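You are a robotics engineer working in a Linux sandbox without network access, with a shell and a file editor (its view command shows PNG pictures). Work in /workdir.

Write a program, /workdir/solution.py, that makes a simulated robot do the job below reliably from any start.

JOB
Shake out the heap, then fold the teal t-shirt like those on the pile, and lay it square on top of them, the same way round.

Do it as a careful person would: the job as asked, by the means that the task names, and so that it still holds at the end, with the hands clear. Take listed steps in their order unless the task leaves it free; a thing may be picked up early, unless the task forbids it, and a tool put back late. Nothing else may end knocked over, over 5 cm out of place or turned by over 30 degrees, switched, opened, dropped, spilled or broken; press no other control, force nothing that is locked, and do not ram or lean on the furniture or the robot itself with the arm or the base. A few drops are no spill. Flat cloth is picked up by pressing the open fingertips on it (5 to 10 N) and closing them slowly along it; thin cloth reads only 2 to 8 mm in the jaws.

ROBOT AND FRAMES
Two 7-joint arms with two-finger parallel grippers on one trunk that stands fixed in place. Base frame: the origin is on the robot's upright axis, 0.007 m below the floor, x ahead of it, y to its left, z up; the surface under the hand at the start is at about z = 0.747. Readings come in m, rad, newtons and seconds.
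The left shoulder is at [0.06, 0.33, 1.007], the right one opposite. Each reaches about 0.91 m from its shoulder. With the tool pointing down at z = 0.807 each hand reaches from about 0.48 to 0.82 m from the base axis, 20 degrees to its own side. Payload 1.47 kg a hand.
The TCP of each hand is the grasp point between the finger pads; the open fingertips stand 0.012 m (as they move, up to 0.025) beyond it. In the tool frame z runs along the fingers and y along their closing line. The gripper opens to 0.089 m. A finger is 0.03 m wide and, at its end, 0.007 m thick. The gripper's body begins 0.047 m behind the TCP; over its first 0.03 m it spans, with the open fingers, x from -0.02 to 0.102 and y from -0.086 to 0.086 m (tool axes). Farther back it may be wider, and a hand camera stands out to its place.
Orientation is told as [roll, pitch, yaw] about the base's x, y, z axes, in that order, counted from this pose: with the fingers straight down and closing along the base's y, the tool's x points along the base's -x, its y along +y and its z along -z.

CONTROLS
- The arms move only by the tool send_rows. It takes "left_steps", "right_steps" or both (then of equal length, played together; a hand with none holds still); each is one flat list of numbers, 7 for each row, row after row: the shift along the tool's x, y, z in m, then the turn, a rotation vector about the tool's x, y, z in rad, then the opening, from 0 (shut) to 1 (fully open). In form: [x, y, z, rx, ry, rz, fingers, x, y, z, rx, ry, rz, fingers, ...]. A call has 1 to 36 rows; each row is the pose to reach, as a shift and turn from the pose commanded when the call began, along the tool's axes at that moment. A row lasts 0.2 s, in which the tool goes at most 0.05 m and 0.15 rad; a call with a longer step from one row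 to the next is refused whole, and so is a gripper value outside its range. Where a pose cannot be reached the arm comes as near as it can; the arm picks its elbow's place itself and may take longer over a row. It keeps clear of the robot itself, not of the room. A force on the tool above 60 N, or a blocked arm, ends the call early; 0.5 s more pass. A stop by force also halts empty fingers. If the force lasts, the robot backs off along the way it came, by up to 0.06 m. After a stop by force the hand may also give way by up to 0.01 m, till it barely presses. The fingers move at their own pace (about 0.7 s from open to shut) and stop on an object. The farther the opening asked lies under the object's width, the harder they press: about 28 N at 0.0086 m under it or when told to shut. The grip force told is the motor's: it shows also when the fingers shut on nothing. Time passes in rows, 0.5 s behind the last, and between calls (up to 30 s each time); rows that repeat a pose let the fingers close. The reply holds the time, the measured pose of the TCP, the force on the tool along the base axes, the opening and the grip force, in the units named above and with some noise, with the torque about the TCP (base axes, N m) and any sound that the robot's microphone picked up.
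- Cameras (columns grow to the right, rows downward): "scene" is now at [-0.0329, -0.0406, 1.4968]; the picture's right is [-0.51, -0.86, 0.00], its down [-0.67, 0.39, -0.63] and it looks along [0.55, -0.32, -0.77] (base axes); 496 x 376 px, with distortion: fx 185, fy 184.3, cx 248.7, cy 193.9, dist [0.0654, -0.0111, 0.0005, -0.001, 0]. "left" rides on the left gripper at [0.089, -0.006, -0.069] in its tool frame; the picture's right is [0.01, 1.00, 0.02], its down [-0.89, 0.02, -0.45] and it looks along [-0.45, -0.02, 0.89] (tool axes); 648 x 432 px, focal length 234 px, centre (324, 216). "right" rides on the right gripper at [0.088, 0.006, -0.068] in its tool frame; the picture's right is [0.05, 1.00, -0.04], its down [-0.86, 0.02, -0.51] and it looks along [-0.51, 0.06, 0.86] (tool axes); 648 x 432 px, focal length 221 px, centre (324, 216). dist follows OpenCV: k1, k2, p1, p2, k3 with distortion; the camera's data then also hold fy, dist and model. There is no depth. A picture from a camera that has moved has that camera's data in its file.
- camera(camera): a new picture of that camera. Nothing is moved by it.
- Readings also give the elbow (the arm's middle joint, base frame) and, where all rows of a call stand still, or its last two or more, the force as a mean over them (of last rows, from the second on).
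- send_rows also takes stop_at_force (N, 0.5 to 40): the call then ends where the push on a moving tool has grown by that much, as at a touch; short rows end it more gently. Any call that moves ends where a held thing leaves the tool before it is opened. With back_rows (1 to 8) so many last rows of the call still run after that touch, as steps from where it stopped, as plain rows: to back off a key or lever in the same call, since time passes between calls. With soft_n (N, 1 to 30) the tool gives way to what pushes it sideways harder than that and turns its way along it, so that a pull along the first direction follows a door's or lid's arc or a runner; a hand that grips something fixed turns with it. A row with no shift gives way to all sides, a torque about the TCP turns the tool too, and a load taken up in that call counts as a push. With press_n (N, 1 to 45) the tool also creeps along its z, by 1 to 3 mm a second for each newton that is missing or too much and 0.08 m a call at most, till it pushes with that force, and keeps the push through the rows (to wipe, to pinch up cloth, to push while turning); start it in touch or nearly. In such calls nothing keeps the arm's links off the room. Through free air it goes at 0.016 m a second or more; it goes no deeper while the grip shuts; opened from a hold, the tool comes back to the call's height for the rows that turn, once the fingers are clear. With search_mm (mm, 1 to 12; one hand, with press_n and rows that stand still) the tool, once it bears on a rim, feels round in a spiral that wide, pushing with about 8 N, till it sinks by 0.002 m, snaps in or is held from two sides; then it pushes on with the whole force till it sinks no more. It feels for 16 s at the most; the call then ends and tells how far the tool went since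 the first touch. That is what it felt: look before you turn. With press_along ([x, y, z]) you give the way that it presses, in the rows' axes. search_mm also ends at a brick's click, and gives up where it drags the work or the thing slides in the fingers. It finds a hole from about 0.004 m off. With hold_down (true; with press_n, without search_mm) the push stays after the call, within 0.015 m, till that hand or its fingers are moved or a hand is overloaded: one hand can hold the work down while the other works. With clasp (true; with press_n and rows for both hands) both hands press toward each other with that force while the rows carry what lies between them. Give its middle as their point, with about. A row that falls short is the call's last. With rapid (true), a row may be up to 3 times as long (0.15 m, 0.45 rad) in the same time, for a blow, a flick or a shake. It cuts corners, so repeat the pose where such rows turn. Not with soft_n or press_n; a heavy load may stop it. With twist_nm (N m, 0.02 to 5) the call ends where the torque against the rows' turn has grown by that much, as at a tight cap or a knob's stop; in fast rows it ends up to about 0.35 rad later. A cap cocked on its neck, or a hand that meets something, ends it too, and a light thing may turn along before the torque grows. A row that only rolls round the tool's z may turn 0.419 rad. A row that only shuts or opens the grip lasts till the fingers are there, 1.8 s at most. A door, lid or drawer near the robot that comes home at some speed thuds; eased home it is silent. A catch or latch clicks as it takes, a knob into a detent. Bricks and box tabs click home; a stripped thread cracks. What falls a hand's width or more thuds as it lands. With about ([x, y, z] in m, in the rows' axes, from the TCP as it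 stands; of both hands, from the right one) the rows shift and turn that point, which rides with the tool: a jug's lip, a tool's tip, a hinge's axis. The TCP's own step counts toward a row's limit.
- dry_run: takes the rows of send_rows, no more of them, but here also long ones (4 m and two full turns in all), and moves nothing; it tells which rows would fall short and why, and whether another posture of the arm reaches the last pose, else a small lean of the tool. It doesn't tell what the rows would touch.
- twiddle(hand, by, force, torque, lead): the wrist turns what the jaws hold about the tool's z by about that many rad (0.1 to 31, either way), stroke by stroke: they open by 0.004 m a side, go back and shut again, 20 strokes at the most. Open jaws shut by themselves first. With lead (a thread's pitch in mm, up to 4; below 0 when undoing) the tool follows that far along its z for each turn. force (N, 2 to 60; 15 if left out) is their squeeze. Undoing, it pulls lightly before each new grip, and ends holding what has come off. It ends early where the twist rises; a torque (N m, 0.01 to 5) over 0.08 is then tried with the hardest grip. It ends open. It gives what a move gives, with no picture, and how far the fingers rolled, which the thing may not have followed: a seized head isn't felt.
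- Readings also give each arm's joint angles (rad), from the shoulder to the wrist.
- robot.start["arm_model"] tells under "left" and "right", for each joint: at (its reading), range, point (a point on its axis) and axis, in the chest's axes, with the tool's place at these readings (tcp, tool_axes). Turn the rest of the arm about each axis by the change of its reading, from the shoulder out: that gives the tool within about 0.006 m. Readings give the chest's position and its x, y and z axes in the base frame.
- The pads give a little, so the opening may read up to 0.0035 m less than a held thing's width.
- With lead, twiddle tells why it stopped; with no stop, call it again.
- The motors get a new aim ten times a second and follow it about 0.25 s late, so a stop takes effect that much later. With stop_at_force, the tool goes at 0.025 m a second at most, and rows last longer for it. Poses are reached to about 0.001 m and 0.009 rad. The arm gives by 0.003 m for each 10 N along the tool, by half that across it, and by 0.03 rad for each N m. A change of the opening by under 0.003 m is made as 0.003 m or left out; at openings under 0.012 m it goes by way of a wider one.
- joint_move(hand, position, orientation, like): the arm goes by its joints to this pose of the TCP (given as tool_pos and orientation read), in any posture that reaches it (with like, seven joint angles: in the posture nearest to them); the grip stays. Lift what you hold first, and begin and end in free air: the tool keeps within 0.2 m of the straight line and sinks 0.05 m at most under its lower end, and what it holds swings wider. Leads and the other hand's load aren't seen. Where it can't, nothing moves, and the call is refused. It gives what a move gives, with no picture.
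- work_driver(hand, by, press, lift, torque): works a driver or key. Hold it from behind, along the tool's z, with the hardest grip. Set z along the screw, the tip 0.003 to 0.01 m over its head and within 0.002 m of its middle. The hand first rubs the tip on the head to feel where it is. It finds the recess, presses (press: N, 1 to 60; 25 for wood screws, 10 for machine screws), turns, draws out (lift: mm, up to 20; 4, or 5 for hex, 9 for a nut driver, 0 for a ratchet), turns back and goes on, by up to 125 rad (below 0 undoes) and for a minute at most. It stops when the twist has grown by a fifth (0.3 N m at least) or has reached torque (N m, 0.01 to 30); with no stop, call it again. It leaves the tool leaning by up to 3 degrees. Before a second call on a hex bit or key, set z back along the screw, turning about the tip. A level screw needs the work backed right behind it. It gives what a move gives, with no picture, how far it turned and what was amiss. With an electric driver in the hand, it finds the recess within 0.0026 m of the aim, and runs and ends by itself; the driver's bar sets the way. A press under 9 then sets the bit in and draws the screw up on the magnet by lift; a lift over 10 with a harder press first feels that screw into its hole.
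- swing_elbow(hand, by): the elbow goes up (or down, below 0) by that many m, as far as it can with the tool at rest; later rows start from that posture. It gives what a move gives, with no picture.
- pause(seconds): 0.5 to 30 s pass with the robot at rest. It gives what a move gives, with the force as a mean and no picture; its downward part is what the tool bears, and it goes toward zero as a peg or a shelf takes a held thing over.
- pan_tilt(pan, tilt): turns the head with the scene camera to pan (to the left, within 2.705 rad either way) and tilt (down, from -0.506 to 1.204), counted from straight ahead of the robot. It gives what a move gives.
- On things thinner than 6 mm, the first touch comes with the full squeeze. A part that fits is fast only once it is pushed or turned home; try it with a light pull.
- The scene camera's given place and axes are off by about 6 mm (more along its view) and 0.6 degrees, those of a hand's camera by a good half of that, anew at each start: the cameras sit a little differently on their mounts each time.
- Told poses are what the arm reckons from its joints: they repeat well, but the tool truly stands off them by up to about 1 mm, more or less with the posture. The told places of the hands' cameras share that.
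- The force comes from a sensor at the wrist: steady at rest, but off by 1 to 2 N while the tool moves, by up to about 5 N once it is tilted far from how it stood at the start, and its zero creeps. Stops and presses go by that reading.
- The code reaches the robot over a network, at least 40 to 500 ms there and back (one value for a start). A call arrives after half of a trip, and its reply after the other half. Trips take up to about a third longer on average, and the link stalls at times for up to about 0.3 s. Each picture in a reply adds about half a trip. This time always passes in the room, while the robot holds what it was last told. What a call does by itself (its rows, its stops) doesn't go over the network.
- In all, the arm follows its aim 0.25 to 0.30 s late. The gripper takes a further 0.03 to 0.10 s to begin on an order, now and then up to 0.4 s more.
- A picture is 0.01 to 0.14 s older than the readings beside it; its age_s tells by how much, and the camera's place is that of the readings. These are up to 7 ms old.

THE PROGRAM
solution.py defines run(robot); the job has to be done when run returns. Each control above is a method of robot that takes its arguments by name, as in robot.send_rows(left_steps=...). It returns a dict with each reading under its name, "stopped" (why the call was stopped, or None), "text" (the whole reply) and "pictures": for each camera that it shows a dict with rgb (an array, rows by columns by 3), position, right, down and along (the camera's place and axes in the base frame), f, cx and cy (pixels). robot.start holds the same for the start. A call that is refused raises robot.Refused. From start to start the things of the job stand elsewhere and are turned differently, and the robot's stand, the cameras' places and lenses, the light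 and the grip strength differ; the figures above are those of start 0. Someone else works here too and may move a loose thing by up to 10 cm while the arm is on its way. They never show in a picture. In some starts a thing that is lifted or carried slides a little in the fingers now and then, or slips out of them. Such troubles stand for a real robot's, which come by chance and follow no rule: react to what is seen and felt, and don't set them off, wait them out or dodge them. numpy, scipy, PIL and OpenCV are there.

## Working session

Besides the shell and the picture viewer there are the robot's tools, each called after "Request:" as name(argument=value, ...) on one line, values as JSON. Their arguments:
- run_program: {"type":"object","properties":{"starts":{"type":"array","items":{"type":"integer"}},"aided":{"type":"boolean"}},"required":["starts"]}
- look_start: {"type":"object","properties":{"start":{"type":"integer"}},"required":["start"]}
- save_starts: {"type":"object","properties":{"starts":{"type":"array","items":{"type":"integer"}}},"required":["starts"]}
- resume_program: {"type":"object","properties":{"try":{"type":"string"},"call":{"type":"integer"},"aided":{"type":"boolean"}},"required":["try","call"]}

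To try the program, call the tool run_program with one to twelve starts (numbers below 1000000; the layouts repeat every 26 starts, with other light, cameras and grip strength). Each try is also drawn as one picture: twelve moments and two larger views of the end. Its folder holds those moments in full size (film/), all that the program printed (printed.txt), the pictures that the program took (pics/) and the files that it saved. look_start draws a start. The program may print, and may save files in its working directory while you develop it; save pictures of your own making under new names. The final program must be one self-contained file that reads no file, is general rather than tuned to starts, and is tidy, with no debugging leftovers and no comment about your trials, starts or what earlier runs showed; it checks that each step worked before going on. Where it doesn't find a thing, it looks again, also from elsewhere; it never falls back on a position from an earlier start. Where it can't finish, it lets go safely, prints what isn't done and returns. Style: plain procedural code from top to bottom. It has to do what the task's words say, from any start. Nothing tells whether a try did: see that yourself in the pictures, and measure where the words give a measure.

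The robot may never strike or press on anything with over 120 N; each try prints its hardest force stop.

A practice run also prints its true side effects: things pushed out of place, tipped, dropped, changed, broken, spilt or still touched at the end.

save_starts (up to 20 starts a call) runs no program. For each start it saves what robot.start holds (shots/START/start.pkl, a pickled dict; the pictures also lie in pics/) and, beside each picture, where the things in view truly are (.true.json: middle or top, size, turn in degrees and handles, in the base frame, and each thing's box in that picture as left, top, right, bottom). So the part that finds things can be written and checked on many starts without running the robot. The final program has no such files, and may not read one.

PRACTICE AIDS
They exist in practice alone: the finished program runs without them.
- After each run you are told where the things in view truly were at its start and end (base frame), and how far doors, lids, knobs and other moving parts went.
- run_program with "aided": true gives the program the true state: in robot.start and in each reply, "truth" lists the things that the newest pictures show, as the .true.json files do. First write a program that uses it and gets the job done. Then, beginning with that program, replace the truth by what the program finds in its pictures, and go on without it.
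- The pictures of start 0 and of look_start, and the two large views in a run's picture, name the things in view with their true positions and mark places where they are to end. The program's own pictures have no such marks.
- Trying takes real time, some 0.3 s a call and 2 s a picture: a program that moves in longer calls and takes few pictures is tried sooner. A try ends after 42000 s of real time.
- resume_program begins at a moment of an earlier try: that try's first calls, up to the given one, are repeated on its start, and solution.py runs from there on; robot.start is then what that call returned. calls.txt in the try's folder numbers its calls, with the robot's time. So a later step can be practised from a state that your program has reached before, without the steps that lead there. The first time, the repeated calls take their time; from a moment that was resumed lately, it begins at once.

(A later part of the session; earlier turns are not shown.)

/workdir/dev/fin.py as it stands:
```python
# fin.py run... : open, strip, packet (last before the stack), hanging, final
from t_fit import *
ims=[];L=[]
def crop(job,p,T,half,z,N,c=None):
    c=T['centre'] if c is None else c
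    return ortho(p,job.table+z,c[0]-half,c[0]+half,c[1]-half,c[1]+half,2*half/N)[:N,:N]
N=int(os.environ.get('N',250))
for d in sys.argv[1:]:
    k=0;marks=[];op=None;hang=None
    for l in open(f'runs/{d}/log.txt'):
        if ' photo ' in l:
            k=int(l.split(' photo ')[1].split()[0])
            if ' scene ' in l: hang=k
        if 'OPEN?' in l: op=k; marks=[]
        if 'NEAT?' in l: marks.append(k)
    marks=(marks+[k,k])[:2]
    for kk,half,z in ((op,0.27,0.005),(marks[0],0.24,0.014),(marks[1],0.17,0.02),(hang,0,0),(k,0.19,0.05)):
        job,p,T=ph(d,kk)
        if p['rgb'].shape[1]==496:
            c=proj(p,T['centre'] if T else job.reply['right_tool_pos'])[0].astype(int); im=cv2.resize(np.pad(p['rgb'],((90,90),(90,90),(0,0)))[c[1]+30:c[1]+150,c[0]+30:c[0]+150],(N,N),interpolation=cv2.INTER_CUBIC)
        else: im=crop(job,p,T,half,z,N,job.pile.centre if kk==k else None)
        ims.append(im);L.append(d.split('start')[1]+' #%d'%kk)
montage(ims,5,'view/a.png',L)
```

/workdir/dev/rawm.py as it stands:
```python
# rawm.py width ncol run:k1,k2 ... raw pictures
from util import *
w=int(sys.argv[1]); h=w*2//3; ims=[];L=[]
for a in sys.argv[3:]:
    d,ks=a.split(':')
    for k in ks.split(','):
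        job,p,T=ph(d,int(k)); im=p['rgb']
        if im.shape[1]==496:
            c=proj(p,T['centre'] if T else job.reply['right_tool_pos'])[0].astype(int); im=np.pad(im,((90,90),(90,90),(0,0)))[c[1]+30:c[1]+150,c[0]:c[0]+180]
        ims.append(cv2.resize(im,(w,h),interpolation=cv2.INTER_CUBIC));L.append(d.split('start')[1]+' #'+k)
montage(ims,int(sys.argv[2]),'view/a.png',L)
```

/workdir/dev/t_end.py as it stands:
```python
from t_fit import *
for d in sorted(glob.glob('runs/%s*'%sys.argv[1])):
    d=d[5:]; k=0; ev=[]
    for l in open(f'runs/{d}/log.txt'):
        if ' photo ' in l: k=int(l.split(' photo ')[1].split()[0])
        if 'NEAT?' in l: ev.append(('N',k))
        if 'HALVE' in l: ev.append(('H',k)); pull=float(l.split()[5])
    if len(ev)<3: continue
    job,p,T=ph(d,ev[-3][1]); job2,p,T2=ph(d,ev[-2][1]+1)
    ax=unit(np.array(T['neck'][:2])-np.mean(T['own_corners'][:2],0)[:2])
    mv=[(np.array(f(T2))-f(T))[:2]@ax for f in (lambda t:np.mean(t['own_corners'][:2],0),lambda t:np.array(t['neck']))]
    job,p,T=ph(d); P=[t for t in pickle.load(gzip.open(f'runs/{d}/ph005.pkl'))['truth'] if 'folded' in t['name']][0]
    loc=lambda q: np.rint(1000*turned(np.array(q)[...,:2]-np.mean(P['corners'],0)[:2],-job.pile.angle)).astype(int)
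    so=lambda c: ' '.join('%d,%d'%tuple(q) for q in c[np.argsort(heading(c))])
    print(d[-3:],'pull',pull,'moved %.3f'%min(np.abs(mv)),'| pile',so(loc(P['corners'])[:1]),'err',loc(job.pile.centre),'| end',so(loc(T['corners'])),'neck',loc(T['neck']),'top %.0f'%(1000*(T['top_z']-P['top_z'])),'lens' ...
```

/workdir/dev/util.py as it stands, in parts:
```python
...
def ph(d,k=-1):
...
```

```bash
cd /workdir && python3 dev/story.py 029; python3 dev/story.py 028; diff <(sed -n '/^def choose_tip/,$p' old/src_028/30_unfold.py) <(sed -n '/^def choose_tip/,$p' src/30_unfold.py)
```

```text
04 T6 miss T7 e8 T9 e10 ends11 lay- sleeves13 lay- hem15 lay- open17(1.0,1.9,0.5,0.5) sleeves17 lay+ hem19 lay- open21(0.7,0.7,0.2,0.4) t t t t aim3r aim1 NEAT30(0.3,0.7,0.5,0.8) HALVE1,0.05 aim25 aim0 NEAT34(0.4,1.0,0.5,0.8)
05 T6 f7 ends8 lay- hem10 lay+ open12(0.5,0.4,0.1,0.3) t t t t aim1 NEAT20(0.0,0.7,0.2,0.6) HALVE1,0.00 aim205 aim63 aim0 NEAT25(0.5,1.0,0.2,0.5)
06 T6 e7 T8 e9 ends10 lay- sleeves12 lay- hem14 lay- open16(0.9,1.6,1.2,1.2) t t t t aim1 NEAT24(0.1,0.6,0.6,1.0) HALVE1,0.10 aim3 aim0 NEAT28(0.1,0.1,0.3,1.5)
07 T6 miss T7 e8 T9
08 T6 e7 f8 e9 ends10 lay+ T13 !!68 s14 ends15 lay- sleeves17 lay+ hem19 lay- open21(1.3,0.9,0.4,0.5) t t t t aim58r aim11r aim5r aim4r aim4r NEAT35(0.4,1.5,0.9,1.4) HALVE1,0.15 aim35r aim0 NEAT39(1.1,1.8,1.1,1.9)
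09 T6 e7 ends8 lay+ sleeves11 lay+ hem16 lay- open18(0.6,0.4,0.3,0.4) t t t t aim3r aim1 aim1 NEAT31(0.4,0.7,0.4,1.1) HALVE1,0.10 aim1 aim0 NEAT35(0.9,0.4,0.3,0.7)
10 T6 e7 ends8 lay+ T10 e11 T12 e13 T14 f15 e16 ends17 lay-
11 T6 PILE e8 PILE T10 miss PILE s12 PILE ends14 lay- T16 PILE s18 PILE ends20 lay- sleeves22 lay- hem24 lay- open26(0.7,1.5,0.4,0.3) t PILE t t t PILE aim9r aim7r aim7 aim3 PILE aim4 PILE NEAT43(0.1,1.3,0.9,0.5) HALVE1,0.05 aim52 aim0 NEAT47(0.1,2.4,0.4,0.8)
12 T6 e7 T8 e9 T10 e11 T12 miss s13 e14 T15 e16
13 s6 ends7 lay- hem9 lay- open11(0.7,1.5,0.1,0.4) sleeves11 lay+ hem14 lay- open16(0.4,0.3,0.2,0.6) t t t t aim6 aim1 NEAT28(0.4,1.1,0.3,1.0) HALVE1,0.05 aim3 aim0 NEAT32(0.7,1.1,0.1,0.9)
14 T6 e7 sleeves8 lay+ sleeves10 lay- hem12 lay+ open15(0.5,0.3,0.3,0.4) t t t t aim2 NEAT25(0.4,0.1,0.6,0.7) HALVE-1,0.05 aim555 aim58 aim0 NEAT30(0.2,0.2,0.2,0.9)
15 T6 e7 ends8 lay- s10 e11 ends12 lay- sleeves14 lay- hem16 lay+ open19(0.3,0.5,0.3,0.5) t t t t aim3 NEAT28(0.1,0.3,0.6,0.5) HALVE-1,0.05 aim634r aim264 aim156 aim0 NEAT34(0.4,0.2,0.2,0.8)
78 s4 e5 ends6 lay+ sleeves8 lay+ HEM11 lay- open13(0.7,0.1,1.0) t t t aim1 NEAT19(0.1,1.1,0.3,0.8) s20 e21 ends22 lay+ s24 ends25 lay+ HEM28 lay- open30(0.4,0.2,0.6) t t t t aim1 NEAT40(0.1,1.2,0.7,0.8) HALVE1,0.15 !!193 s43
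79 s4 e5 ends6 lay+ sleeves8 lay- HEM10 lay+ open13(0.4,0.2,0.6) t t t t aim1 NEAT22(0.3,0.3,0.7,0.6) miss notup notup s30 e31 f32 e33 f34 e35 f36 e37
80 s4 e5 ends6 lay- sleeves8 lay+ HEM11 lay- open13(0.5,0.2,0.1) t t t t aim0 NEAT24(0.3,0.8,0.7,1.0) s25 ends26 lay+ sleeves29 lay+ HEM32 lay- open35(0.4,0.1,0.2) t t t t aim0 NEAT45(0.1,0.6,0.2,0.5) HALVE1,0.08 PILE aim0 NEAT49(0.4,1.4,0.4,0.7) s50 e51 ends52 lay+
81 s4 e5 ends6 lay- sleeves8 lay- HEM10 lay- open13(0.9,0.1,0.2) t t t aim2 aim0 NEAT23(0.0,1.4,0.7,0.8) s24 ends25 lay- s27 ends28 lay+ HEM30 lay- open32(0.4,0.1,0.2) t t t t aim3 aim0 NEAT45(0.1,0.3,0.3,0.7) HALVE1,0.15 PILE PILE PILE
82 s4 e5 f6 e7 ends8 lay- sleeves10 lay- HEM12 lay+ open14(0.4,0.1,0.5) t t t t aim3 !!112 !!113 aim3 !!119 !!120 PILE aim3 !!127 PILE
83 s4 ends5 lay- sleeves7 lay- HEM9 lay+ open12(0.2,0.2,1.1) HEM12 lay+ open15(0.2,0.3,1.3) HEM15 lay+ open18(0.3,0.3,1.5) HEM18 lay+ open21(0.5,0.3,1.9) HEM21 lay+ open24(0.4,0.5,2.1) HEM24 lay+ open27(1.1,0.5,2.3) HEM27 lay+ open30(1.3,1.1,2.8) HEM30 lay+ open33(1.2,0.9,2.8) HEM33 lay+ open36(0.9,1.1,2.8) HEM36 lay+ open39(1.4,1.1,2.9) s39
84 s4 !!18 s5 ends6 lay- HEM8 lay+ open10(1.1,1.8,4.6) sleeves10 lay- s12 e13 ends14 lay- HEM16 lay- open18(1.1,0.4,0.8) HEM18 lay- open20(0.5,0.2,0.7) t t t t aim1 NEAT28(0.0,0.8,0.4,0.7) HALVE1,0.15 !!150 s31 ends32 lay+ s34
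85 s4 !!18 s5 ends6 lay+ s8 f9 ends10 lay- sleeves12 lay- HEM14 lay+ open17(0.6,0.2,0.2) t t t aim1 NEAT24(0.1,1.2,2.0,0.8) s25 ends26 lay+ s28 e29 !!156 s30
86 s4 e5 ends6 lay+ HEM8 lay- open10(0.5,0.2,0.8) t t t t aim1 NEAT21(0.3,0.6,0.5,0.6) HALVE1,0.15 PILE aim2 aim0 NEAT26(0.9,1.1,0.2,0.2) s27 e28 f29 e30 f31 e32 f33 e34 ends35 lay-
87 s4 ends5 lay+ sleeves8 lay- HEM10 lay- open12(0.9,0.1,0.6) t t t aim1 NEAT18(0.2,1.6,0.5,1.0) s19 ends20 lay+ s22 ends23 lay- HEM25 lay+ open27(0.5,0.3,0.7) t t t t aim2 NEAT35(0.6,0.1,0.6,0.5) HALVE-1,0.08 PILE aim465 aim52 aim0 NEAT41(0.3,0.4,0.2,1.1) PILE
88 s4 e5 ends6 lay+ sleeves8 lay+ HEM11 lay+ open14(0.9,0.2,0.4) t t t aim1 NEAT22(0.3,0.9,0.3,0.5) HALVE-1,0.08 PILE aim420 aim60 aim0 NEAT28(0.3,0.6,0.5,0.6)
89 s4 e5 ends6 lay- HEM8 lay- open10(0.7,0.5,0.5) t t t t aim2 aim1 NEAT21(0.1,1.3,0.7,0.7) s22 ends23 lay- sleeves25 lay+ HEM27 lay+ open29(1.0,0.2,0.3) HEM29 lay+ open32(0.8,0.3,1.1) t t t t aim2 NEAT40(0.8,1.0,0.8,0.7) HALVE-1,0.08 PILE aim642 aim116 aim0 NEAT46(0.2,1.5,0.3,0.7) s47 e48 ends49 lay+
17,18c17,31
< def dangle(job, tip, out):
<     """Shake the shirt out by one bit of it, and lay it down at full length."""
---
> def dangle(job, shirt, step, laid):
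>     """Shake the shirt out by one bit of it and lay it down at full length; returns the bit's name, and how it lies.
> 
>     A bundle from which nothing sticks out is taken by its top layer only, so that the others fall away.
>     """
>     tip, out, prominence = choose_tip(job, shirt, laid and laid.along)
>     was_rope = laid and step in (None, "tip", "top", "flank")
>     if was_rope and (prominence < 0.035 or step in (None, "flank")):
>         step, (tip, out) = "end", tip_of(shirt, lambda edge: -edge @ laid.along)
>     elif prominence < 0.035:
>         depth = depth_in(shirt.mask)
>         step, tip = "top", job.random.choice(points_of(depth > 0.75 * depth.max()))
>     else:
>         step = "flank" if step in ("tip", "top", "end") else "tip"
>     log(job, "SINGLE", step, tip, prominence)  #D
20,22c33,34
<     if not pinch(job, {"right": pose_at(job, "right", tip - 0.018 * out, 0.008, yaw, 0.045)}):
<         return None
<     return lay_rope(job, "right", np.pi * (ray(yaw) @ out < 0))
---
>     pose = pose_at(job, "right", tip - 0.018 * out, 0.008, yaw, 0.022 if step == "top" else 0.045)
>     return step, pinch(job, {"right": pose}) and lay_rope(job, "right", np.pi * (ray(yaw) @ out < 0))
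34c46
<         pair, by_hem, way = None, False, None
---
>         pair, hold, way = None, None, None
41c53,54
<                 (pair, by_hem), way = choose_hold(job, shirt, fit), -laid.way if face_up else laid.way
---
>                 pair, hold = choose_hold(job, shirt, fit, "sleeves")
>                 way = laid.way * (-1) ** (int(face_up) + (hold == "sleeves"))
46,47c59,60
<                 pair, by_hem = choose_hold(job, shirt, fit)
<         if pair is None and step in ("any", "end", "flank"):
---
>                 pair, hold = choose_hold(job, shirt, fit, "hem")
>         if not hold and step in ("tip", "top", "end", "flank"):
50,54c63,67
<             if span_of(pair) < 0.425 or awkwardness(job, pair) > 1.5:
<                 pair = None
<         if pair is not None:
<             log(job, "PAIR", "'HEM'" if by_hem else "'ends'" if step in ("any", "end", "flank") else "'sleeves'", pair.ravel())  #D
<             step, laid = ("hem", spread_by_hem(job, pair, way)) if by_hem else ("spread", spread(job, pair))
---
>             log(job, "ROPE", span_of(pair), awkwardness(job, pair))  #D
>             hold = "ends" if span_of(pair) > 0.425 and awkwardness(job, pair) < 1.5 else None
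>         if hold:
>             log(job, "PAIR", repr(hold), pair.ravel())  #D
>             step, laid = hold, (spread_by_hem if hold == "hem" else spread)(job, pair, way)
56,62c69
<             tip, out, prominence = choose_tip(job, shirt, laid and laid.along)
<             if step == "flank" or step == "any" and prominence < 0.035:
<                 step, (tip, out) = "end", tip_of(shirt, lambda edge: -edge @ laid.along)
<             else:
<                 step = "flank" if step in ("any", "end") else "any"
<             log(job, "SINGLE", step, tip, prominence)  #D
<             laid = dangle(job, tip, out)
---
>             step, laid = dangle(job, shirt, step, laid)
64,65c71
<             step = None
<             set_down(job)
---
>             step, laid = None, set_down(job)
```

```bash
cd /workdir && python3 dev/rawm.py 420 3 029_start107:5,6,7,8,9,10,11,12,13 && grep -v ' mv ' runs/029_start107/log.txt | cut -c1-200 | tail -22; cat dev/t_fit.py dev/util.py
```

```text
[15 40/38] ALIGN [ 0.596 -0.272  0.586 -0.27 ]
[18 47/45] photo 5 right {'own_corners': [[0.635, -0.3, 0.734], [0.605, -0.3, 0.744], [0.662, -0.2, 0.734], [0.564, -0.356, 0.734]], 'neck': [0.558, -0.182, 0.742], 'lies_open': 0.19, 'top_z': 0.823}
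[18 47/45] PILE [ 0.559 -0.041] 0.4847152512653161 0.2141127477146974 0.1786250304158512 print [ 0.513 -0.051]
[21 52/51] photo 6 right {'own_corners': [[0.635, -0.3, 0.734], [0.605, -0.3, 0.744], [0.662, -0.2, 0.734], [0.564, -0.356, 0.734]], 'neck': [0.558, -0.182, 0.742], 'lies_open': 0.19, 'top_z': 0.823}
[21 52/51] MOVED? True 0.0031683160891336415
[21 52/51] SINGLE top [ 0.586 -0.278] 0.030756596475839615
[28 73/625] photo 7 right {'own_corners': [[0.637, -0.302, 0.734], [0.607, -0.302, 0.744], [0.674, -0.198, 0.734], [0.564, -0.355, 0.734]], 'neck': [0.557, -0.179, 0.74], 'lies_open': 0.2, 'top_z': 0.
[28 73/625] MOVED? True 0.003294160603858016
[28 73/625] SINGLE top [ 0.582 -0.284] 0.03196899965405464
[36 105/1507] photo 8 right {'own_corners': [[0.609, -0.471, 0.735], [0.571, -0.494, 0.764], [0.618, -0.38, 0.734], [0.529, -0.488, 0.734]], 'neck': [0.647, -0.363, 0.757], 'lies_open': 0.24, 'top_z':
[36 105/1507] MOVED? True 0.005032083590050826
[36 105/1507] ROPE 0.23732802354608323 18.187667377190877
[36 105/1507] SINGLE end [ 0.6   -0.352] 0.00800000037997961
[44 136/2232] photo 9 right {'own_corners': [[0.536, -0.267, 0.739], [0.508, -0.346, 0.735], [0.645, -0.611, 0.744], [0.628, -0.457, 0.734]], 'neck': [0.633, -0.639, 0.744], 'lies_open': 0.39, 'top_z'
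[44 136/2232] MOVED? True 0.004937748931464159
[44 136/2232] ROPE 0.38871434039546243 0.038854768154695386
[44 136/2232] SINGLE top [ 0.518 -0.402] 0.0020000000949949026
[51 162/2624] photo 10 right {'own_corners': [[0.553, -0.057, 0.79], [0.368, -0.033, 0.735], [0.416, -0.056, 0.735], [0.447, -0.302, 0.734]], 'neck': [0.316, -0.139, 0.705], 'lies_open': 0.39, 'top_z'
[51 162/2624] MOVED? True False
[54 168/2630] photo 11 right {'own_corners': [[0.553, -0.057, 0.79], [0.368, -0.033, 0.735], [0.416, -0.056, 0.735], [0.447, -0.302, 0.734]], 'neck': [0.316, -0.139, 0.705], 'lies_open': 0.39, 'top_z'
[57 172/2633] photo 12 right {'own_corners': [[0.553, -0.057, 0.79], [0.368, -0.033, 0.735], [0.416, -0.056, 0.735], [0.447, -0.302, 0.734]], 'neck': [0.316, -0.139, 0.705], 'lies_open': 0.39, 'top_z'
[60 176/2638] photo 13 right {'own_corners': [[0.553, -0.057, 0.79], [0.368, -0.033, 0.735], [0.416, -0.056, 0.735], [0.447, -0.302, 0.734]], 'neck': [0.316, -0.139, 0.705], 'lies_open': 0.39, 'top_z'
from util import *
exec(src())
def draw(shirt,lines=(),pts=(),half=160,sc=1):
    im=cv2.resize(shirt.colours.clip(0,255).astype('u1'),None,fx=sc,fy=sc,interpolation=cv2.INTER_CUBIC)
    for l,c in zip(lines,[(255,255,0),(255,0,255),(255,255,255)]): cv2.polylines(im,[np.rint((to_cells(l)+.5)*sc-.5).astype('i4')],True,c,1)
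    for p in pts: cv2.circle(im,tuple(int(v) for v in (to_cells(p)+.5)*sc),3,(255,0,0),-1)
    c=(to_cells(shirt.centre)*sc).astype(int); h=int(half*sc)
    return np.ascontiguousarray(np.pad(im,((h,h),(h,h),(0,0)))[c[1]:c[1]+2*h,c[0]:c[0]+2*h].transpose(1,0,2)[::-1,::-1])
if __name__=='__main__':
    ims=[];L=[]
    for s in (0,1,2,3,5,8,9,10,12):
        job,p,T=ph(f'006_start{s}')
        sh=shirt_in(job,p); t=time.time()
        a=fit_cut(sh,True); b=fit_cut(sh,False)
        print(s,a.error,b.error,time.time()-t,area(sh.mask)/area(CUT_MASK),T['lies_open'],sh.whole)
        ims.append(draw(sh,[placed(a,CUT_EDGE)],[q[:2] for q in T['own_corners']]));L.append(s)
    job,p,T=ph('006_start6'); ims.append(cv2.resize(p['rgb'],(320,213)));L.append(6)
    job,p,T=ph('006_start9'); ims.append(cv2.resize(p['rgb'],(320,213)));L.append(9)
    montage(ims,4,'view/a.png',L)
import numpy as np, cv2, pickle, json, glob
def proj(p,P):
    d=np.asarray(P,float)-p['position']
    z=d@p['along']; x=d@p['right']/z; y=d@p['down']/z
    if 'dist' in p:
        k1,k2,p1,p2,k3=p['dist'][:5]; r2=x*x+y*y; g=1+k1*r2+k2*r2*r2+k3*r2**3
        x,y=x*g+2*p1*x*y+p2*(r2+2*x*x), y*g+p1*(r2+2*y*y)+2*p2*x*y
    return np.stack([p['cx']+p['f']*x,p['cy']+p.get('fy',p['f'])*y],-1),z
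def ortho(p,z,x0=0.15,x1=0.95,y0=-0.9,y1=0.4,res=0.002):
    X,Y=np.meshgrid(np.arange(x1,x0,-res),np.arange(y1,y0,-res),indexing='ij')
    uv,d=proj(p,np.stack([X,Y,X*0+z],-1)); uv[d<0]=-1
    return cv2.remap(p['rgb'],uv[...,0].astype('f4'),uv[...,1].astype('f4'),cv2.INTER_LINEAR)
def loadpic(f):
    p=json.load(open(f.replace('.png','.json')))
    p={k:(np.array(v) if isinstance(v,list) else v) for k,v in p.items()}
    p['rgb']=cv2.imread(f)[...,::-1].copy(); return p
def montage(ims,n,f=None,labels=None):
    h=max(i.shape[0] for i in ims); w=max(i.shape[1] for i in ims)
    m=np.zeros((h*((len(ims)+n-1)//n),w*n,3),'u1')
    for k,i in enumerate(ims):
        if i.ndim==2: i=np.dstack([i]*3)
        m[k//n*h:k//n*h+i.shape[0],k%n*w:k%n*w+i.shape[1]]=i
        if labels: cv2.putText(m,str(labels[k]),(k%n*w+4,k//n*h+16),0,0.5,(255,255,0),1)
    if f: cv2.imwrite(f,m[...,::-1])
    return m
import gzip,re,os,sys,time
from types import SimpleNamespace
def src():
    return ''.join(l for f in sorted(glob.glob('/workdir/src/*.py')) for l in open(f) if not l.rstrip().endswith('#D'))
def ph(d,k=-1):
    f=sorted(glob.glob(f'/workdir/runs/{d}/ph*.pkl'))[k] if k<0 else f'/workdir/runs/{d}/ph{k:03d}.pkl'
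    P=pickle.load(gzip.open(f)); job=SimpleNamespace(**P['job']); job.reply=P['reply']
    if hasattr(job,'pile'):
        free=job.free&~job.pile.mask
        job.room=(cv2.distanceTransform(free.astype('u1'),2,5)-cv2.distanceTransform((~free).astype('u1'),2,5))*.002
        job.elbowroom=cv2.distanceTransform((~(job.top&~job.free)).astype('u1'),2,5)*.002
        ob=job.top&~free; job.gangway=(cv2.distanceTransform((~ob).astype('u1'),2,5)-cv2.distanceTransform(ob.astype('u1'),2,5))*.002
    T=[t for t in P['truth'] if t['name']=='teal t-shirt']
    return job,P['picture'],(T[0] if T else None)
np.set_printoptions(precision=3,suppress=True,linewidth=200)
```

View /workdir/view/a.png

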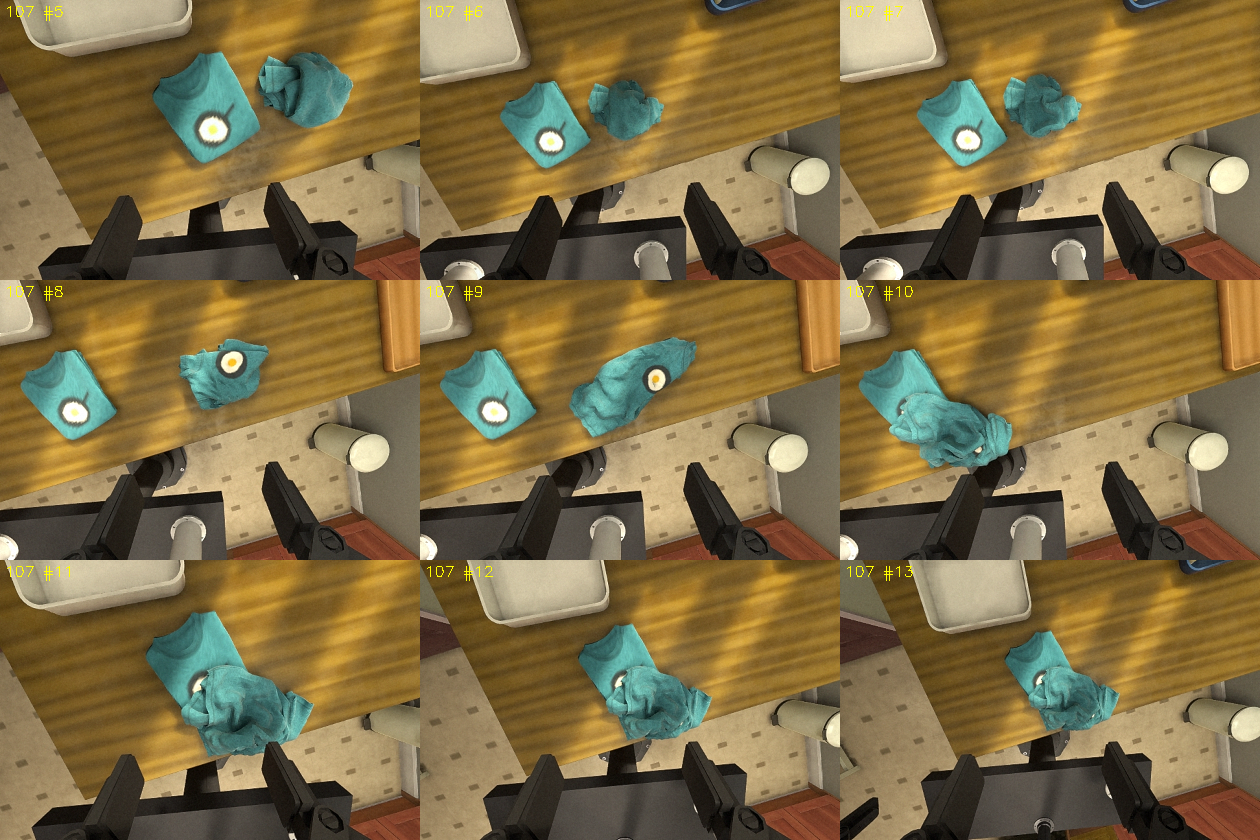

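```bash
cd /workdir && grep -E '^\[(4[4-9]|5[01]) ' runs/029_start107/log.txt | cut -c1-260; echo; grep -E 'MOVED|PILE' runs/029_start111/log.txt | cut -c1-160 | head -30; echo; grep -E '^\[(6[5-9]|70) ' runs/029_start108/log.txt | cut -c1-330
```

```text
[44 136/2232] photo 9 right {'own_corners': [[0.536, -0.267, 0.739], [0.508, -0.346, 0.735], [0.645, -0.611, 0.744], [0.628, -0.457, 0.734]], 'neck': [0.633, -0.639, 0.744], 'lies_open': 0.39, 'top_z': 0.776}
[44 136/2232] MOVED? True 0.004937748931464159
[44 136/2232] ROPE 0.38871434039546243 0.038854768154695386
[44 136/2232] SINGLE top [ 0.518 -0.402] 0.0020000000949949026
[45 140/2256]  mv r [ 0.5   -0.407  0.767  0.219 -0.004 -0.003] F[0.0, 0.2, 0.3] g21.9:0  
[46 149/2497]  mv r [ 0.501 -0.406  0.763  0.22   0.002  0.003] F[-1.7, -0.2, 8.0] g2.4:4 {'press_n': 7} 
[47 154/2560]  mv r [ 0.423 -0.175  1.356 -1.101  0.218  0.107] F[-0.5, -0.3, -0.9] g0.3:28  
[48 156/2605]  mv r [ 0.432 -0.193  1.425 -1.101  0.459  0.195] F[-0.3, -1.0, -0.9] g29.7:0  
[49 160/2621]  mv r [ 0.419 -0.499  1.151 -0.438 -0.002  0.001] F[0.0, 0.0, 0.0] g86.7:0  
[50 162/2624]  mv r [ 0.486 -0.414  1.14  -0.001  0.339  0.   ] F[-0.9, -0.3, -0.6] g86.7:0  
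[51 162/2624] photo 10 right {'own_corners': [[0.553, -0.057, 0.79], [0.368, -0.033, 0.735], [0.416, -0.056, 0.735], [0.447, -0.302, 0.734]], 'neck': [0.316, -0.139, 0.705], 'lies_open': 0.39, 'top_z': 0.823}
[51 162/2624] MOVED? True False

[17 44/48] PILE [ 0.432 -0.032] -0.5660851954245611 0.20438427030406064 0.16964013348703533 print [0.402 0.001]
[19 47/53] MOVED? True 0.009865025941460059
[27 75/856] MOVED? True 0.01290127282533844
[30 81/862] PILE [ 0.432 -0.033] -0.5653134301413196 0.20476700241714296 0.16962060468262552 print [0.402 0.001]
[38 112/1533] MOVED? True 0.0129629155774077
[41 118/1540] PILE [ 0.432 -0.032] -0.5645131811782882 0.20464242326114157 0.16966268026308262 print [0.402 0.001]
[47 137/1864] MOVED? True 0.012479422942471995
[50 142/1871] PILE [ 0.432 -0.033] -0.5664322359950127 0.2048027594787476 0.16958212040494058 print [0.402 0.001]
[58 172/2449] MOVED? True 0.01258654542370237
[61 177/2455] PILE [ 0.432 -0.033] -0.5672304714908663 0.20468165474391287 0.1697113710824164 print [0.402 0.001]
[72 221/3010] MOVED? True 0.010263658187260683
[79 248/3207] MOVED? True 0.012348738099449958
[82 253/3213] PILE [ 0.432 -0.033] -0.5661762981384477 0.20476810693130149 0.16983763609622132 print [0.402 0.001]
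[90 284/3624] MOVED? True 0.012342634231286526
[93 289/3630] PILE [ 0.432 -0.033] -0.5652332645912246 0.20461251296967353 0.1696234608688714 print [0.402 0.001]
[104 333/4265] MOVED? True 0.010480243900725484
[116 382/4925] MOVED? True 0.010431140546823453
[127 425/5494] MOVED? True 0.011103594918040546
[134 443/5730] MOVED? True 0.013030064079714649
[137 448/5737] PILE [ 0.432 -0.033] -0.5651834981279098 0.20456635835354842 0.16959678993333432 print [0.402 0.001]
[144 466/5889] MOVED? True 0.011844099036780742
[151 483/6083] MOVED? True 0.01183539013008652
[158 501/6238] MOVED? True 0.013013521530286528
[161 506/6244] PILE [ 0.432 -0.033] -0.5662299351698721 0.20476649901040928 0.16968631536260126 print [0.402 0.001]
[166 522/6313] MOVED? True 0.01105198984995795
[171 538/6374] MOVED? True 0.01105198984995795
[177 559/6446] MOVED? True 0.011762064113174217
[183 581/6523] MOVED? True 0.012040388951757283
[186 586/6529] PILE [ 0.432 -0.033] -0.564960365279477 0.20476496953115186 0.16959699098397307 print [0.402 0.001]
[192 607/6593] MOVED? True 0.012290254493401036

[65 219/3437] photo 13 right {'own_corners': [[0.507, -0.754, 0.741], [0.595, -0.513, 0.744], [0.373, -0.24, 0.744], [0.728, -0.551, 0.741]], 'neck': [0.601, -0.331, 0.735], 'lies_open': 0.61, 'top_z': 0.757}
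[65 219/3437] MOVED? True 0.001477209314856906
[65 219/3437] CREASED 0.003920464496501857 [('sleeves', 0.0), ('sleeves', 636.8)]
[65 219/3437] SINGLE top [ 0.548 -0.506] 0.017575200647115707
[66 223/3451]  mv r [ 0.531 -0.495  0.766 -0.463 -0.004  0.002] F[0.0, -0.5, -0.1] g21.5:0  
[67 232/3642]  mv r [ 0.533 -0.499  0.762 -0.463  0.01   0.   ] F[0.2, -0.4, 6.9] g1.2:5 {'press_n': 7} 
[68 234/3708]  mv r [ 0.516 -0.335  1.183 -1.06   0.227  0.036] F[-1.0, -0.3, 0.3] g0.0:0  !! stopped in row 12 (right hand): the held thing left the tool; the commanded pose is now the measured one ['stopped in row 12 (right hand): the held thing left the tool; the commanded pose is now the measured one']
[69 237/3727]  mv r [ 0.52  -0.355  1.252 -1.06   0.225  0.037] F[0.2, -0.6, 0.2] g30.0:0  
[70 240/3730]  mv r [ 0.42  -0.5    1.151 -0.44   0.003  0.002] F[-0.1, -0.3, 0.2] g88.5:0  
```

```bash
cd /workdir && python3 dev/rawm.py 420 3 029_start111:5,6,7,8,9,10 029_start108:5,19,21
```

```text
(no output)
```

View /workdir/view/a.png

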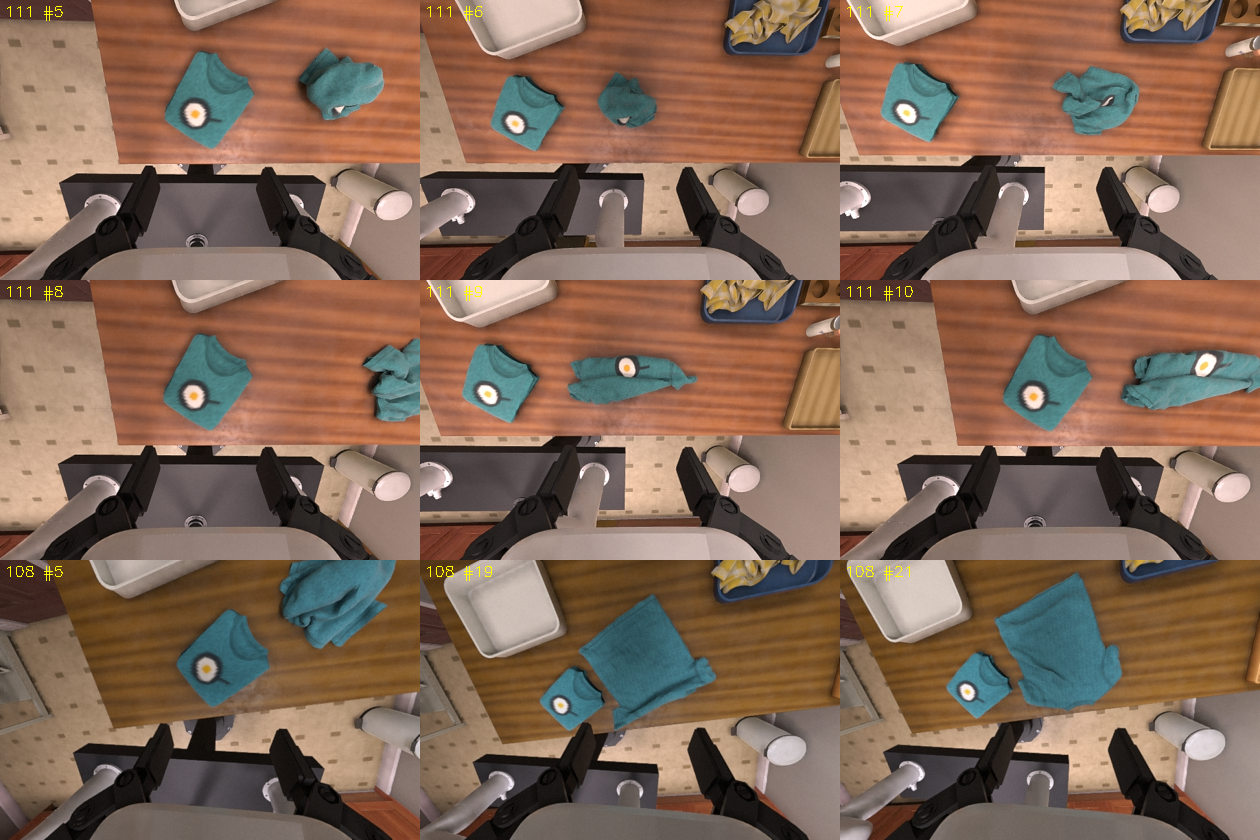

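```bash
cd /workdir && cat > dev/t_pile.py <<'E'
from t_fit import *
for d in sorted(glob.glob('runs/029*')):
    d=d[5:]
    job,p,T=ph(d,5)
    P=[t for t in pickle.load(gzip.open(f'runs/{d}/ph005.pkl'))['truth'] if 'folded' in t['name']]
    print(d[-3:],len(P),[round(t['top_z']-job.table,3) for t in P],P[0].get('size'),'meas %.3f %.3f'%(job.pile.length,job.pile.width), job.pile.centre, round(job.pile.angle,2))
job,p,T=ph('029_start105'); print(T); print(P[0])
E
python3 dev/t_pile.py; grep -h -o 'g0\.[0-9]:[0-9]*' runs/02[5-9]*/log.txt | sort | uniq -c | awk '{printf "%s x%s  ",$2,$1}'
```

```text
g0.0:0 x1  g0.0:16 x2  g0.0:19 x2  g0.0:20 x5  g0.0:21 x35  g0.0:22 x6  g0.0:23 x1  g0.3:28 x2  g0.9:0 x1  Traceback (most recent call last):
  File "/workdir/dev/t_pile.py", line 6, in <module>
    print(d[-3:],len(P),[round(t['top_z']-job.table,3) for t in P],P[0].get('size'),'meas %.3f %.3f'%(job.pile.length,job.pile.width), job.pile.centre, round(job.pile.angle,2))
                                                                                                      ^^^^^^^^
AttributeError: 'types.SimpleNamespace' object has no attribute 'pile'
```

```bash
cd /workdir && sed -i 's/ph(d,5)/ph(d,6)/' dev/t_pile.py && python3 dev/t_pile.py; grep -B2 -A2 'g0.3:28' runs/02[5-8]*/log.txt | cut -c1-250; grep -h -o 'g1\.[0-9]:[0-9]*' runs/02[5-9]*/log.txt | cut -d: -f1| sort | uniq -c | awk '{printf "%s x%s  ",$2,$1}'
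```

```text
104 2 [np.float64(0.041), np.float64(0.02)] None meas 0.210 0.175 [0.41  0.054] -0.15
105 2 [np.float64(0.04), np.float64(0.02)] None meas 0.214 0.177 [0.509 0.083] 0.97
106 2 [np.float64(0.039), np.float64(0.019)] None meas 0.208 0.172 [0.49  0.073] -0.07
107 2 [np.float64(0.04), np.float64(0.019)] None meas 0.214 0.179 [ 0.559 -0.041] 0.48
108 2 [np.float64(0.04), np.float64(0.02)] None meas 0.212 0.177 [ 0.505 -0.099] -0.88
109 2 [np.float64(0.039), np.float64(0.019)] None meas 0.213 0.178 [0.43  0.015] 0.21
110 2 [np.float64(0.041), np.float64(0.02)] None meas 0.211 0.176 [ 0.494 -0.005] 0.15
111 2 [np.float64(0.041), np.float64(0.02)] None meas 0.204 0.170 [ 0.432 -0.032] -0.57
112 2 [np.float64(0.04), np.float64(0.019)] None meas 0.213 0.177 [ 0.447 -0.046] 0.1
113 2 [np.float64(0.04), np.float64(0.02)] None meas 0.214 0.178 [ 0.423 -0.048] 0.74
114 2 [np.float64(0.04), np.float64(0.02)] None meas 0.215 0.180 [0.423 0.021] 0.44
115 2 [np.float64(0.041), np.float64(0.02)] None meas 0.212 0.177 [ 0.425 -0.065] 0.3
{'name': 'teal t-shirt', 'centre': [0.496, 0.061, 0.8], 'corners': [[0.366, 0.032, 0.8], [0.539, -0.061, 0.802], [0.626, 0.123, 0.797], [0.489, 0.21, 0.799]], 'top_z': 0.83, 'own_corners': [[0.541, 0.152, 0.807], [0.58, 0.155, 0.802], [0.49, 0.019, 0.803], [0.484, 0.028, 0.793]], 'lies_open': 0.29, 'neck': [0.539, 0.157, 0.811]}
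{'name': 'folded teal t-shirt', 'centre': [0.429, -0.067, 0.769], 'corners': [[0.3, -0.036, 0.769], [0.342, -0.169, 0.769], [0.542, -0.129, 0.775], [0.486, 0.048, 0.776]], 'top_z': 0.78}
g1.2 x2  g1.5 x1  g1.6 x3  g1.7 x3  g1.9 x3  
```

```bash
cd /workdir && MARK=1 python3 dev/seq.py 0.8 6 0.27 029_start112:7,8,9,10,11,12,13,14,15,16 029_start110:8,10,11,12,13,14,15,16,17 028_start86:27,28,29,30,31,32,33,34,35 028_start79:31,32; grep -h -E 'ROPE|SINGLE|CREASED' runs/029_start11[02]/log.txt | sed -E 's/([0-9]\.[0-9]{3})[0-9]+/\1/g; s/^\[[^]]*\] //' | tr '\n' ';' | cut -c1-2500
```

```text
SINGLE top [ 0.468 -0.412] 0.015;ROPE 0.363 0.166;SINGLE end [ 0.508 -0.282] 0.015;ROPE 0.458 0.0;SINGLE top [ 0.434 -0.444] 0.009;ROPE 0.403 0.009;SINGLE end [ 0.426 -0.258] 0.009;ROPE 0.399 0.000;SINGLE top [ 0.498 -0.352] 0.014;ROPE 0.366 2.054;SINGLE end [ 0.422 -0.302] 0.008;ROPE 0.450 3.306;SINGLE top [ 0.568 -0.466] 0.033;ROPE 0.380 0.008;SINGLE flank [ 0.44 -0.48] 0.047;CREASED 0.012 [('sleeves', 696.7), ('sleeves', 0.0)];ROPE 0.417 5.089e-06;SINGLE end [ 0.466 -0.202] 0.016;ROPE 0.448 0.401;SINGLE top [ 0.506 -0.304] 0.020;ROPE 0.335 0.254;SINGLE end [ 0.374 -0.372] 0.008;ROPE 0.414 0.061;SINGLE top [ 0.462 -0.466] 0.016;ROPE 0.384 0.042;SINGLE end [ 0.422 -0.304] 0.002;ROPE 0.411 0.005;SINGLE top [ 0.454 -0.37 ] 0.032;ROPE 0.307 1.196;SINGLE end [ 0.48 -0.37] 0.004;ROPE 0.379 0.046;SINGLE top [ 0.48  -0.562] 0.017;SINGLE tip [ 0.51 -0.7 ] 0.057;ROPE 0.381 0.040;SINGLE end [ 0.432 -0.298] 0.026;ROPE 0.414 0.004;SINGLE top [ 0.508 -0.588] 0.015;ROPE 0.358 0.088;SINGLE end [ 0.482 -0.284] 0.013;
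```

View /workdir/view/a.png

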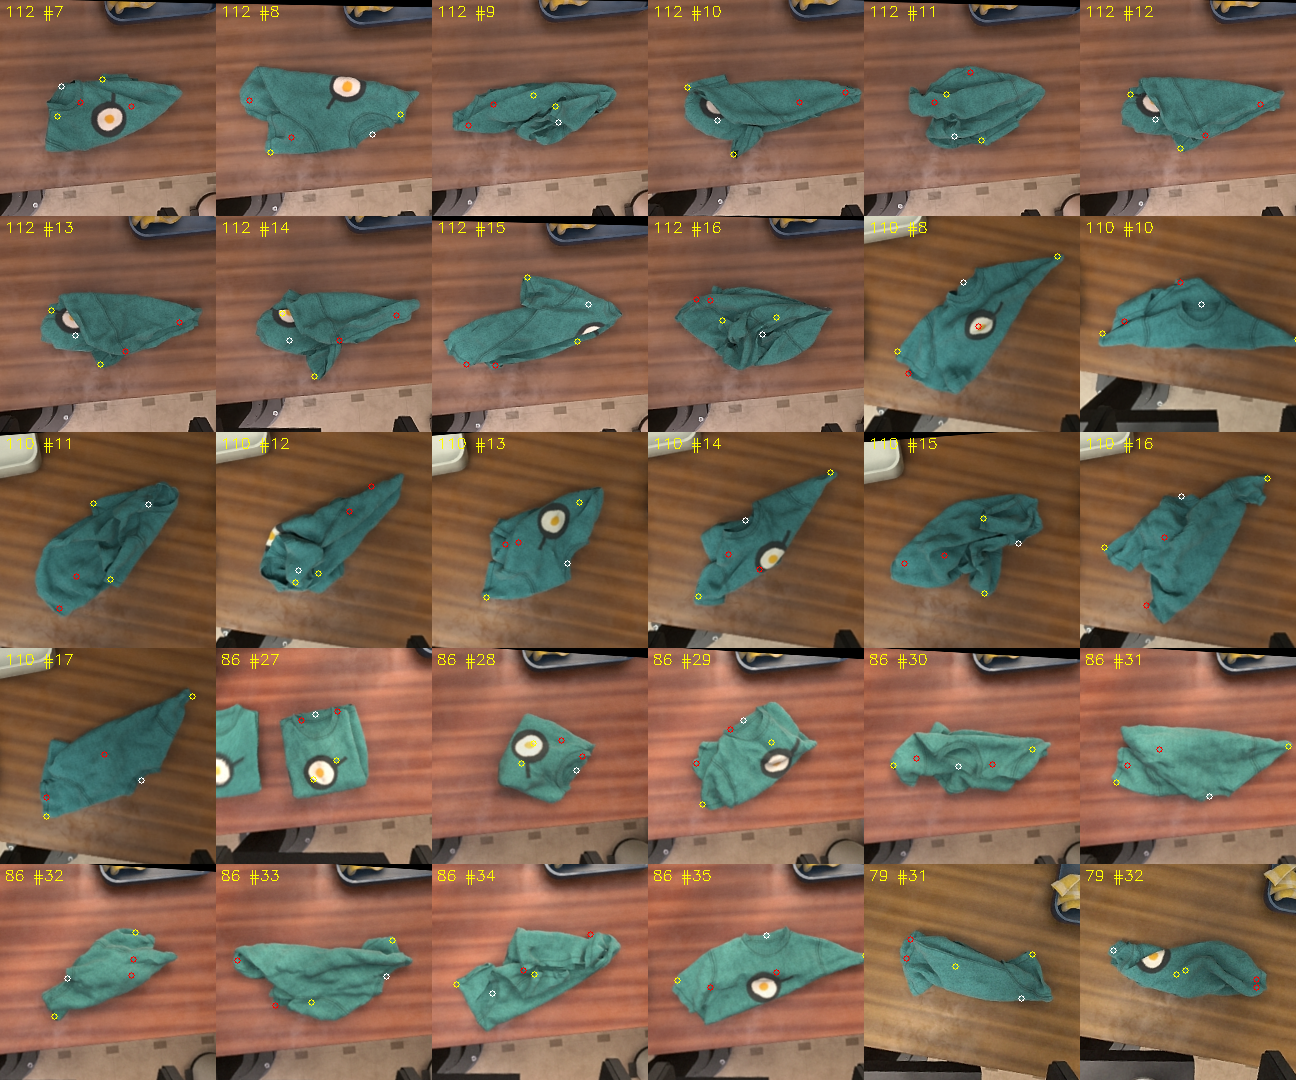

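```bash
cd /workdir && N=260 python3 dev/fin.py 029_start105 029_start109 029_start114 029_start113; python3 dev/t_end.py 029; cat dev/t_thick.py | head -30
```

```text
104 pull 0.05 moved 0.014 | pile -101,-71 err [12  2] | end -170,-42 -65,-194 122,-57 116,90 neck [ -91 -114] top 39 lens [-0. -0. -0.]
105 pull 0.0 moved 0.001 | pile -102,69 err [12  3] | end -89,-103 112,-71 106,92 -110,92 neck [91 20] top 42 lens [-2.  2. -0.]
106 pull 0.1 moved 0.064 | pile -101,-70 err [10  3] | end -190,-112 99,-97 104,70 -225,13 neck [-215  -62] top 44 lens [-2.  1. -1.]
108 pull 0.15 moved 0.068 | pile -101,-70 err [10  3] | end -134,-84 72,-98 85,64 -186,83 neck [-55 -90] top 38 lens [0. 5. 0.]
109 pull 0.1 moved 0.094 | pile -101,69 err [11  4] | end -96,-97 96,-61 95,91 -111,102 neck [78 21] top 39 lens [-0. -1. -0.]
111 pull 0.05 moved 0.011 | pile -101,-69 err [12  3] | end -142,-76 103,-107 106,105 -167,43 neck [  9 -93] top 38 lens [ 4. -2.  1.]
113 pull 0.05 moved 0.032 | pile -101,69 err [12  5] | end -262,-99 80,-59 99,82 -224,49 neck [-226  -65] top 32 lens [-2. -0. -1.]
114 pull 0.05 moved 0.011 | pile -102,69 err [12  4] | end -101,-75 87,-83 121,69 -69,95 neck [75  6] top 41 lens [-6.  1. -1.]
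115 pull 0.05 moved 0.007 | pile -102,69 err [9 4] | end -66,-92 90,-77 106,84 -112,65 neck [ 35 -59] top 66 lens [-4.  1. -2.]
import sys,glob,re,gzip,pickle,numpy as np
for d in sorted(glob.glob('/workdir/runs/%s*'%sys.argv[1])):
    P=pickle.load(gzip.open(sorted(glob.glob(d+'/ph*.pkl'))[3])); tb=P['job']['table']; out=[]; last=None
    for l in open(d+'/log.txt'):
        if ' photo ' in l and 'top_z' in l: last=eval(l[l.index('{'):])
        for w in ('OPEN?','NEAT?'):
            if w in l and last: out.append('%s%.0f/%d'%(w[0],1000*(last['top_z']-tb),100*last['lies_open']))
    print(d[-10:],' '.join(out[-12:]),'end',round(1000*(last['top_z']-tb)))
```

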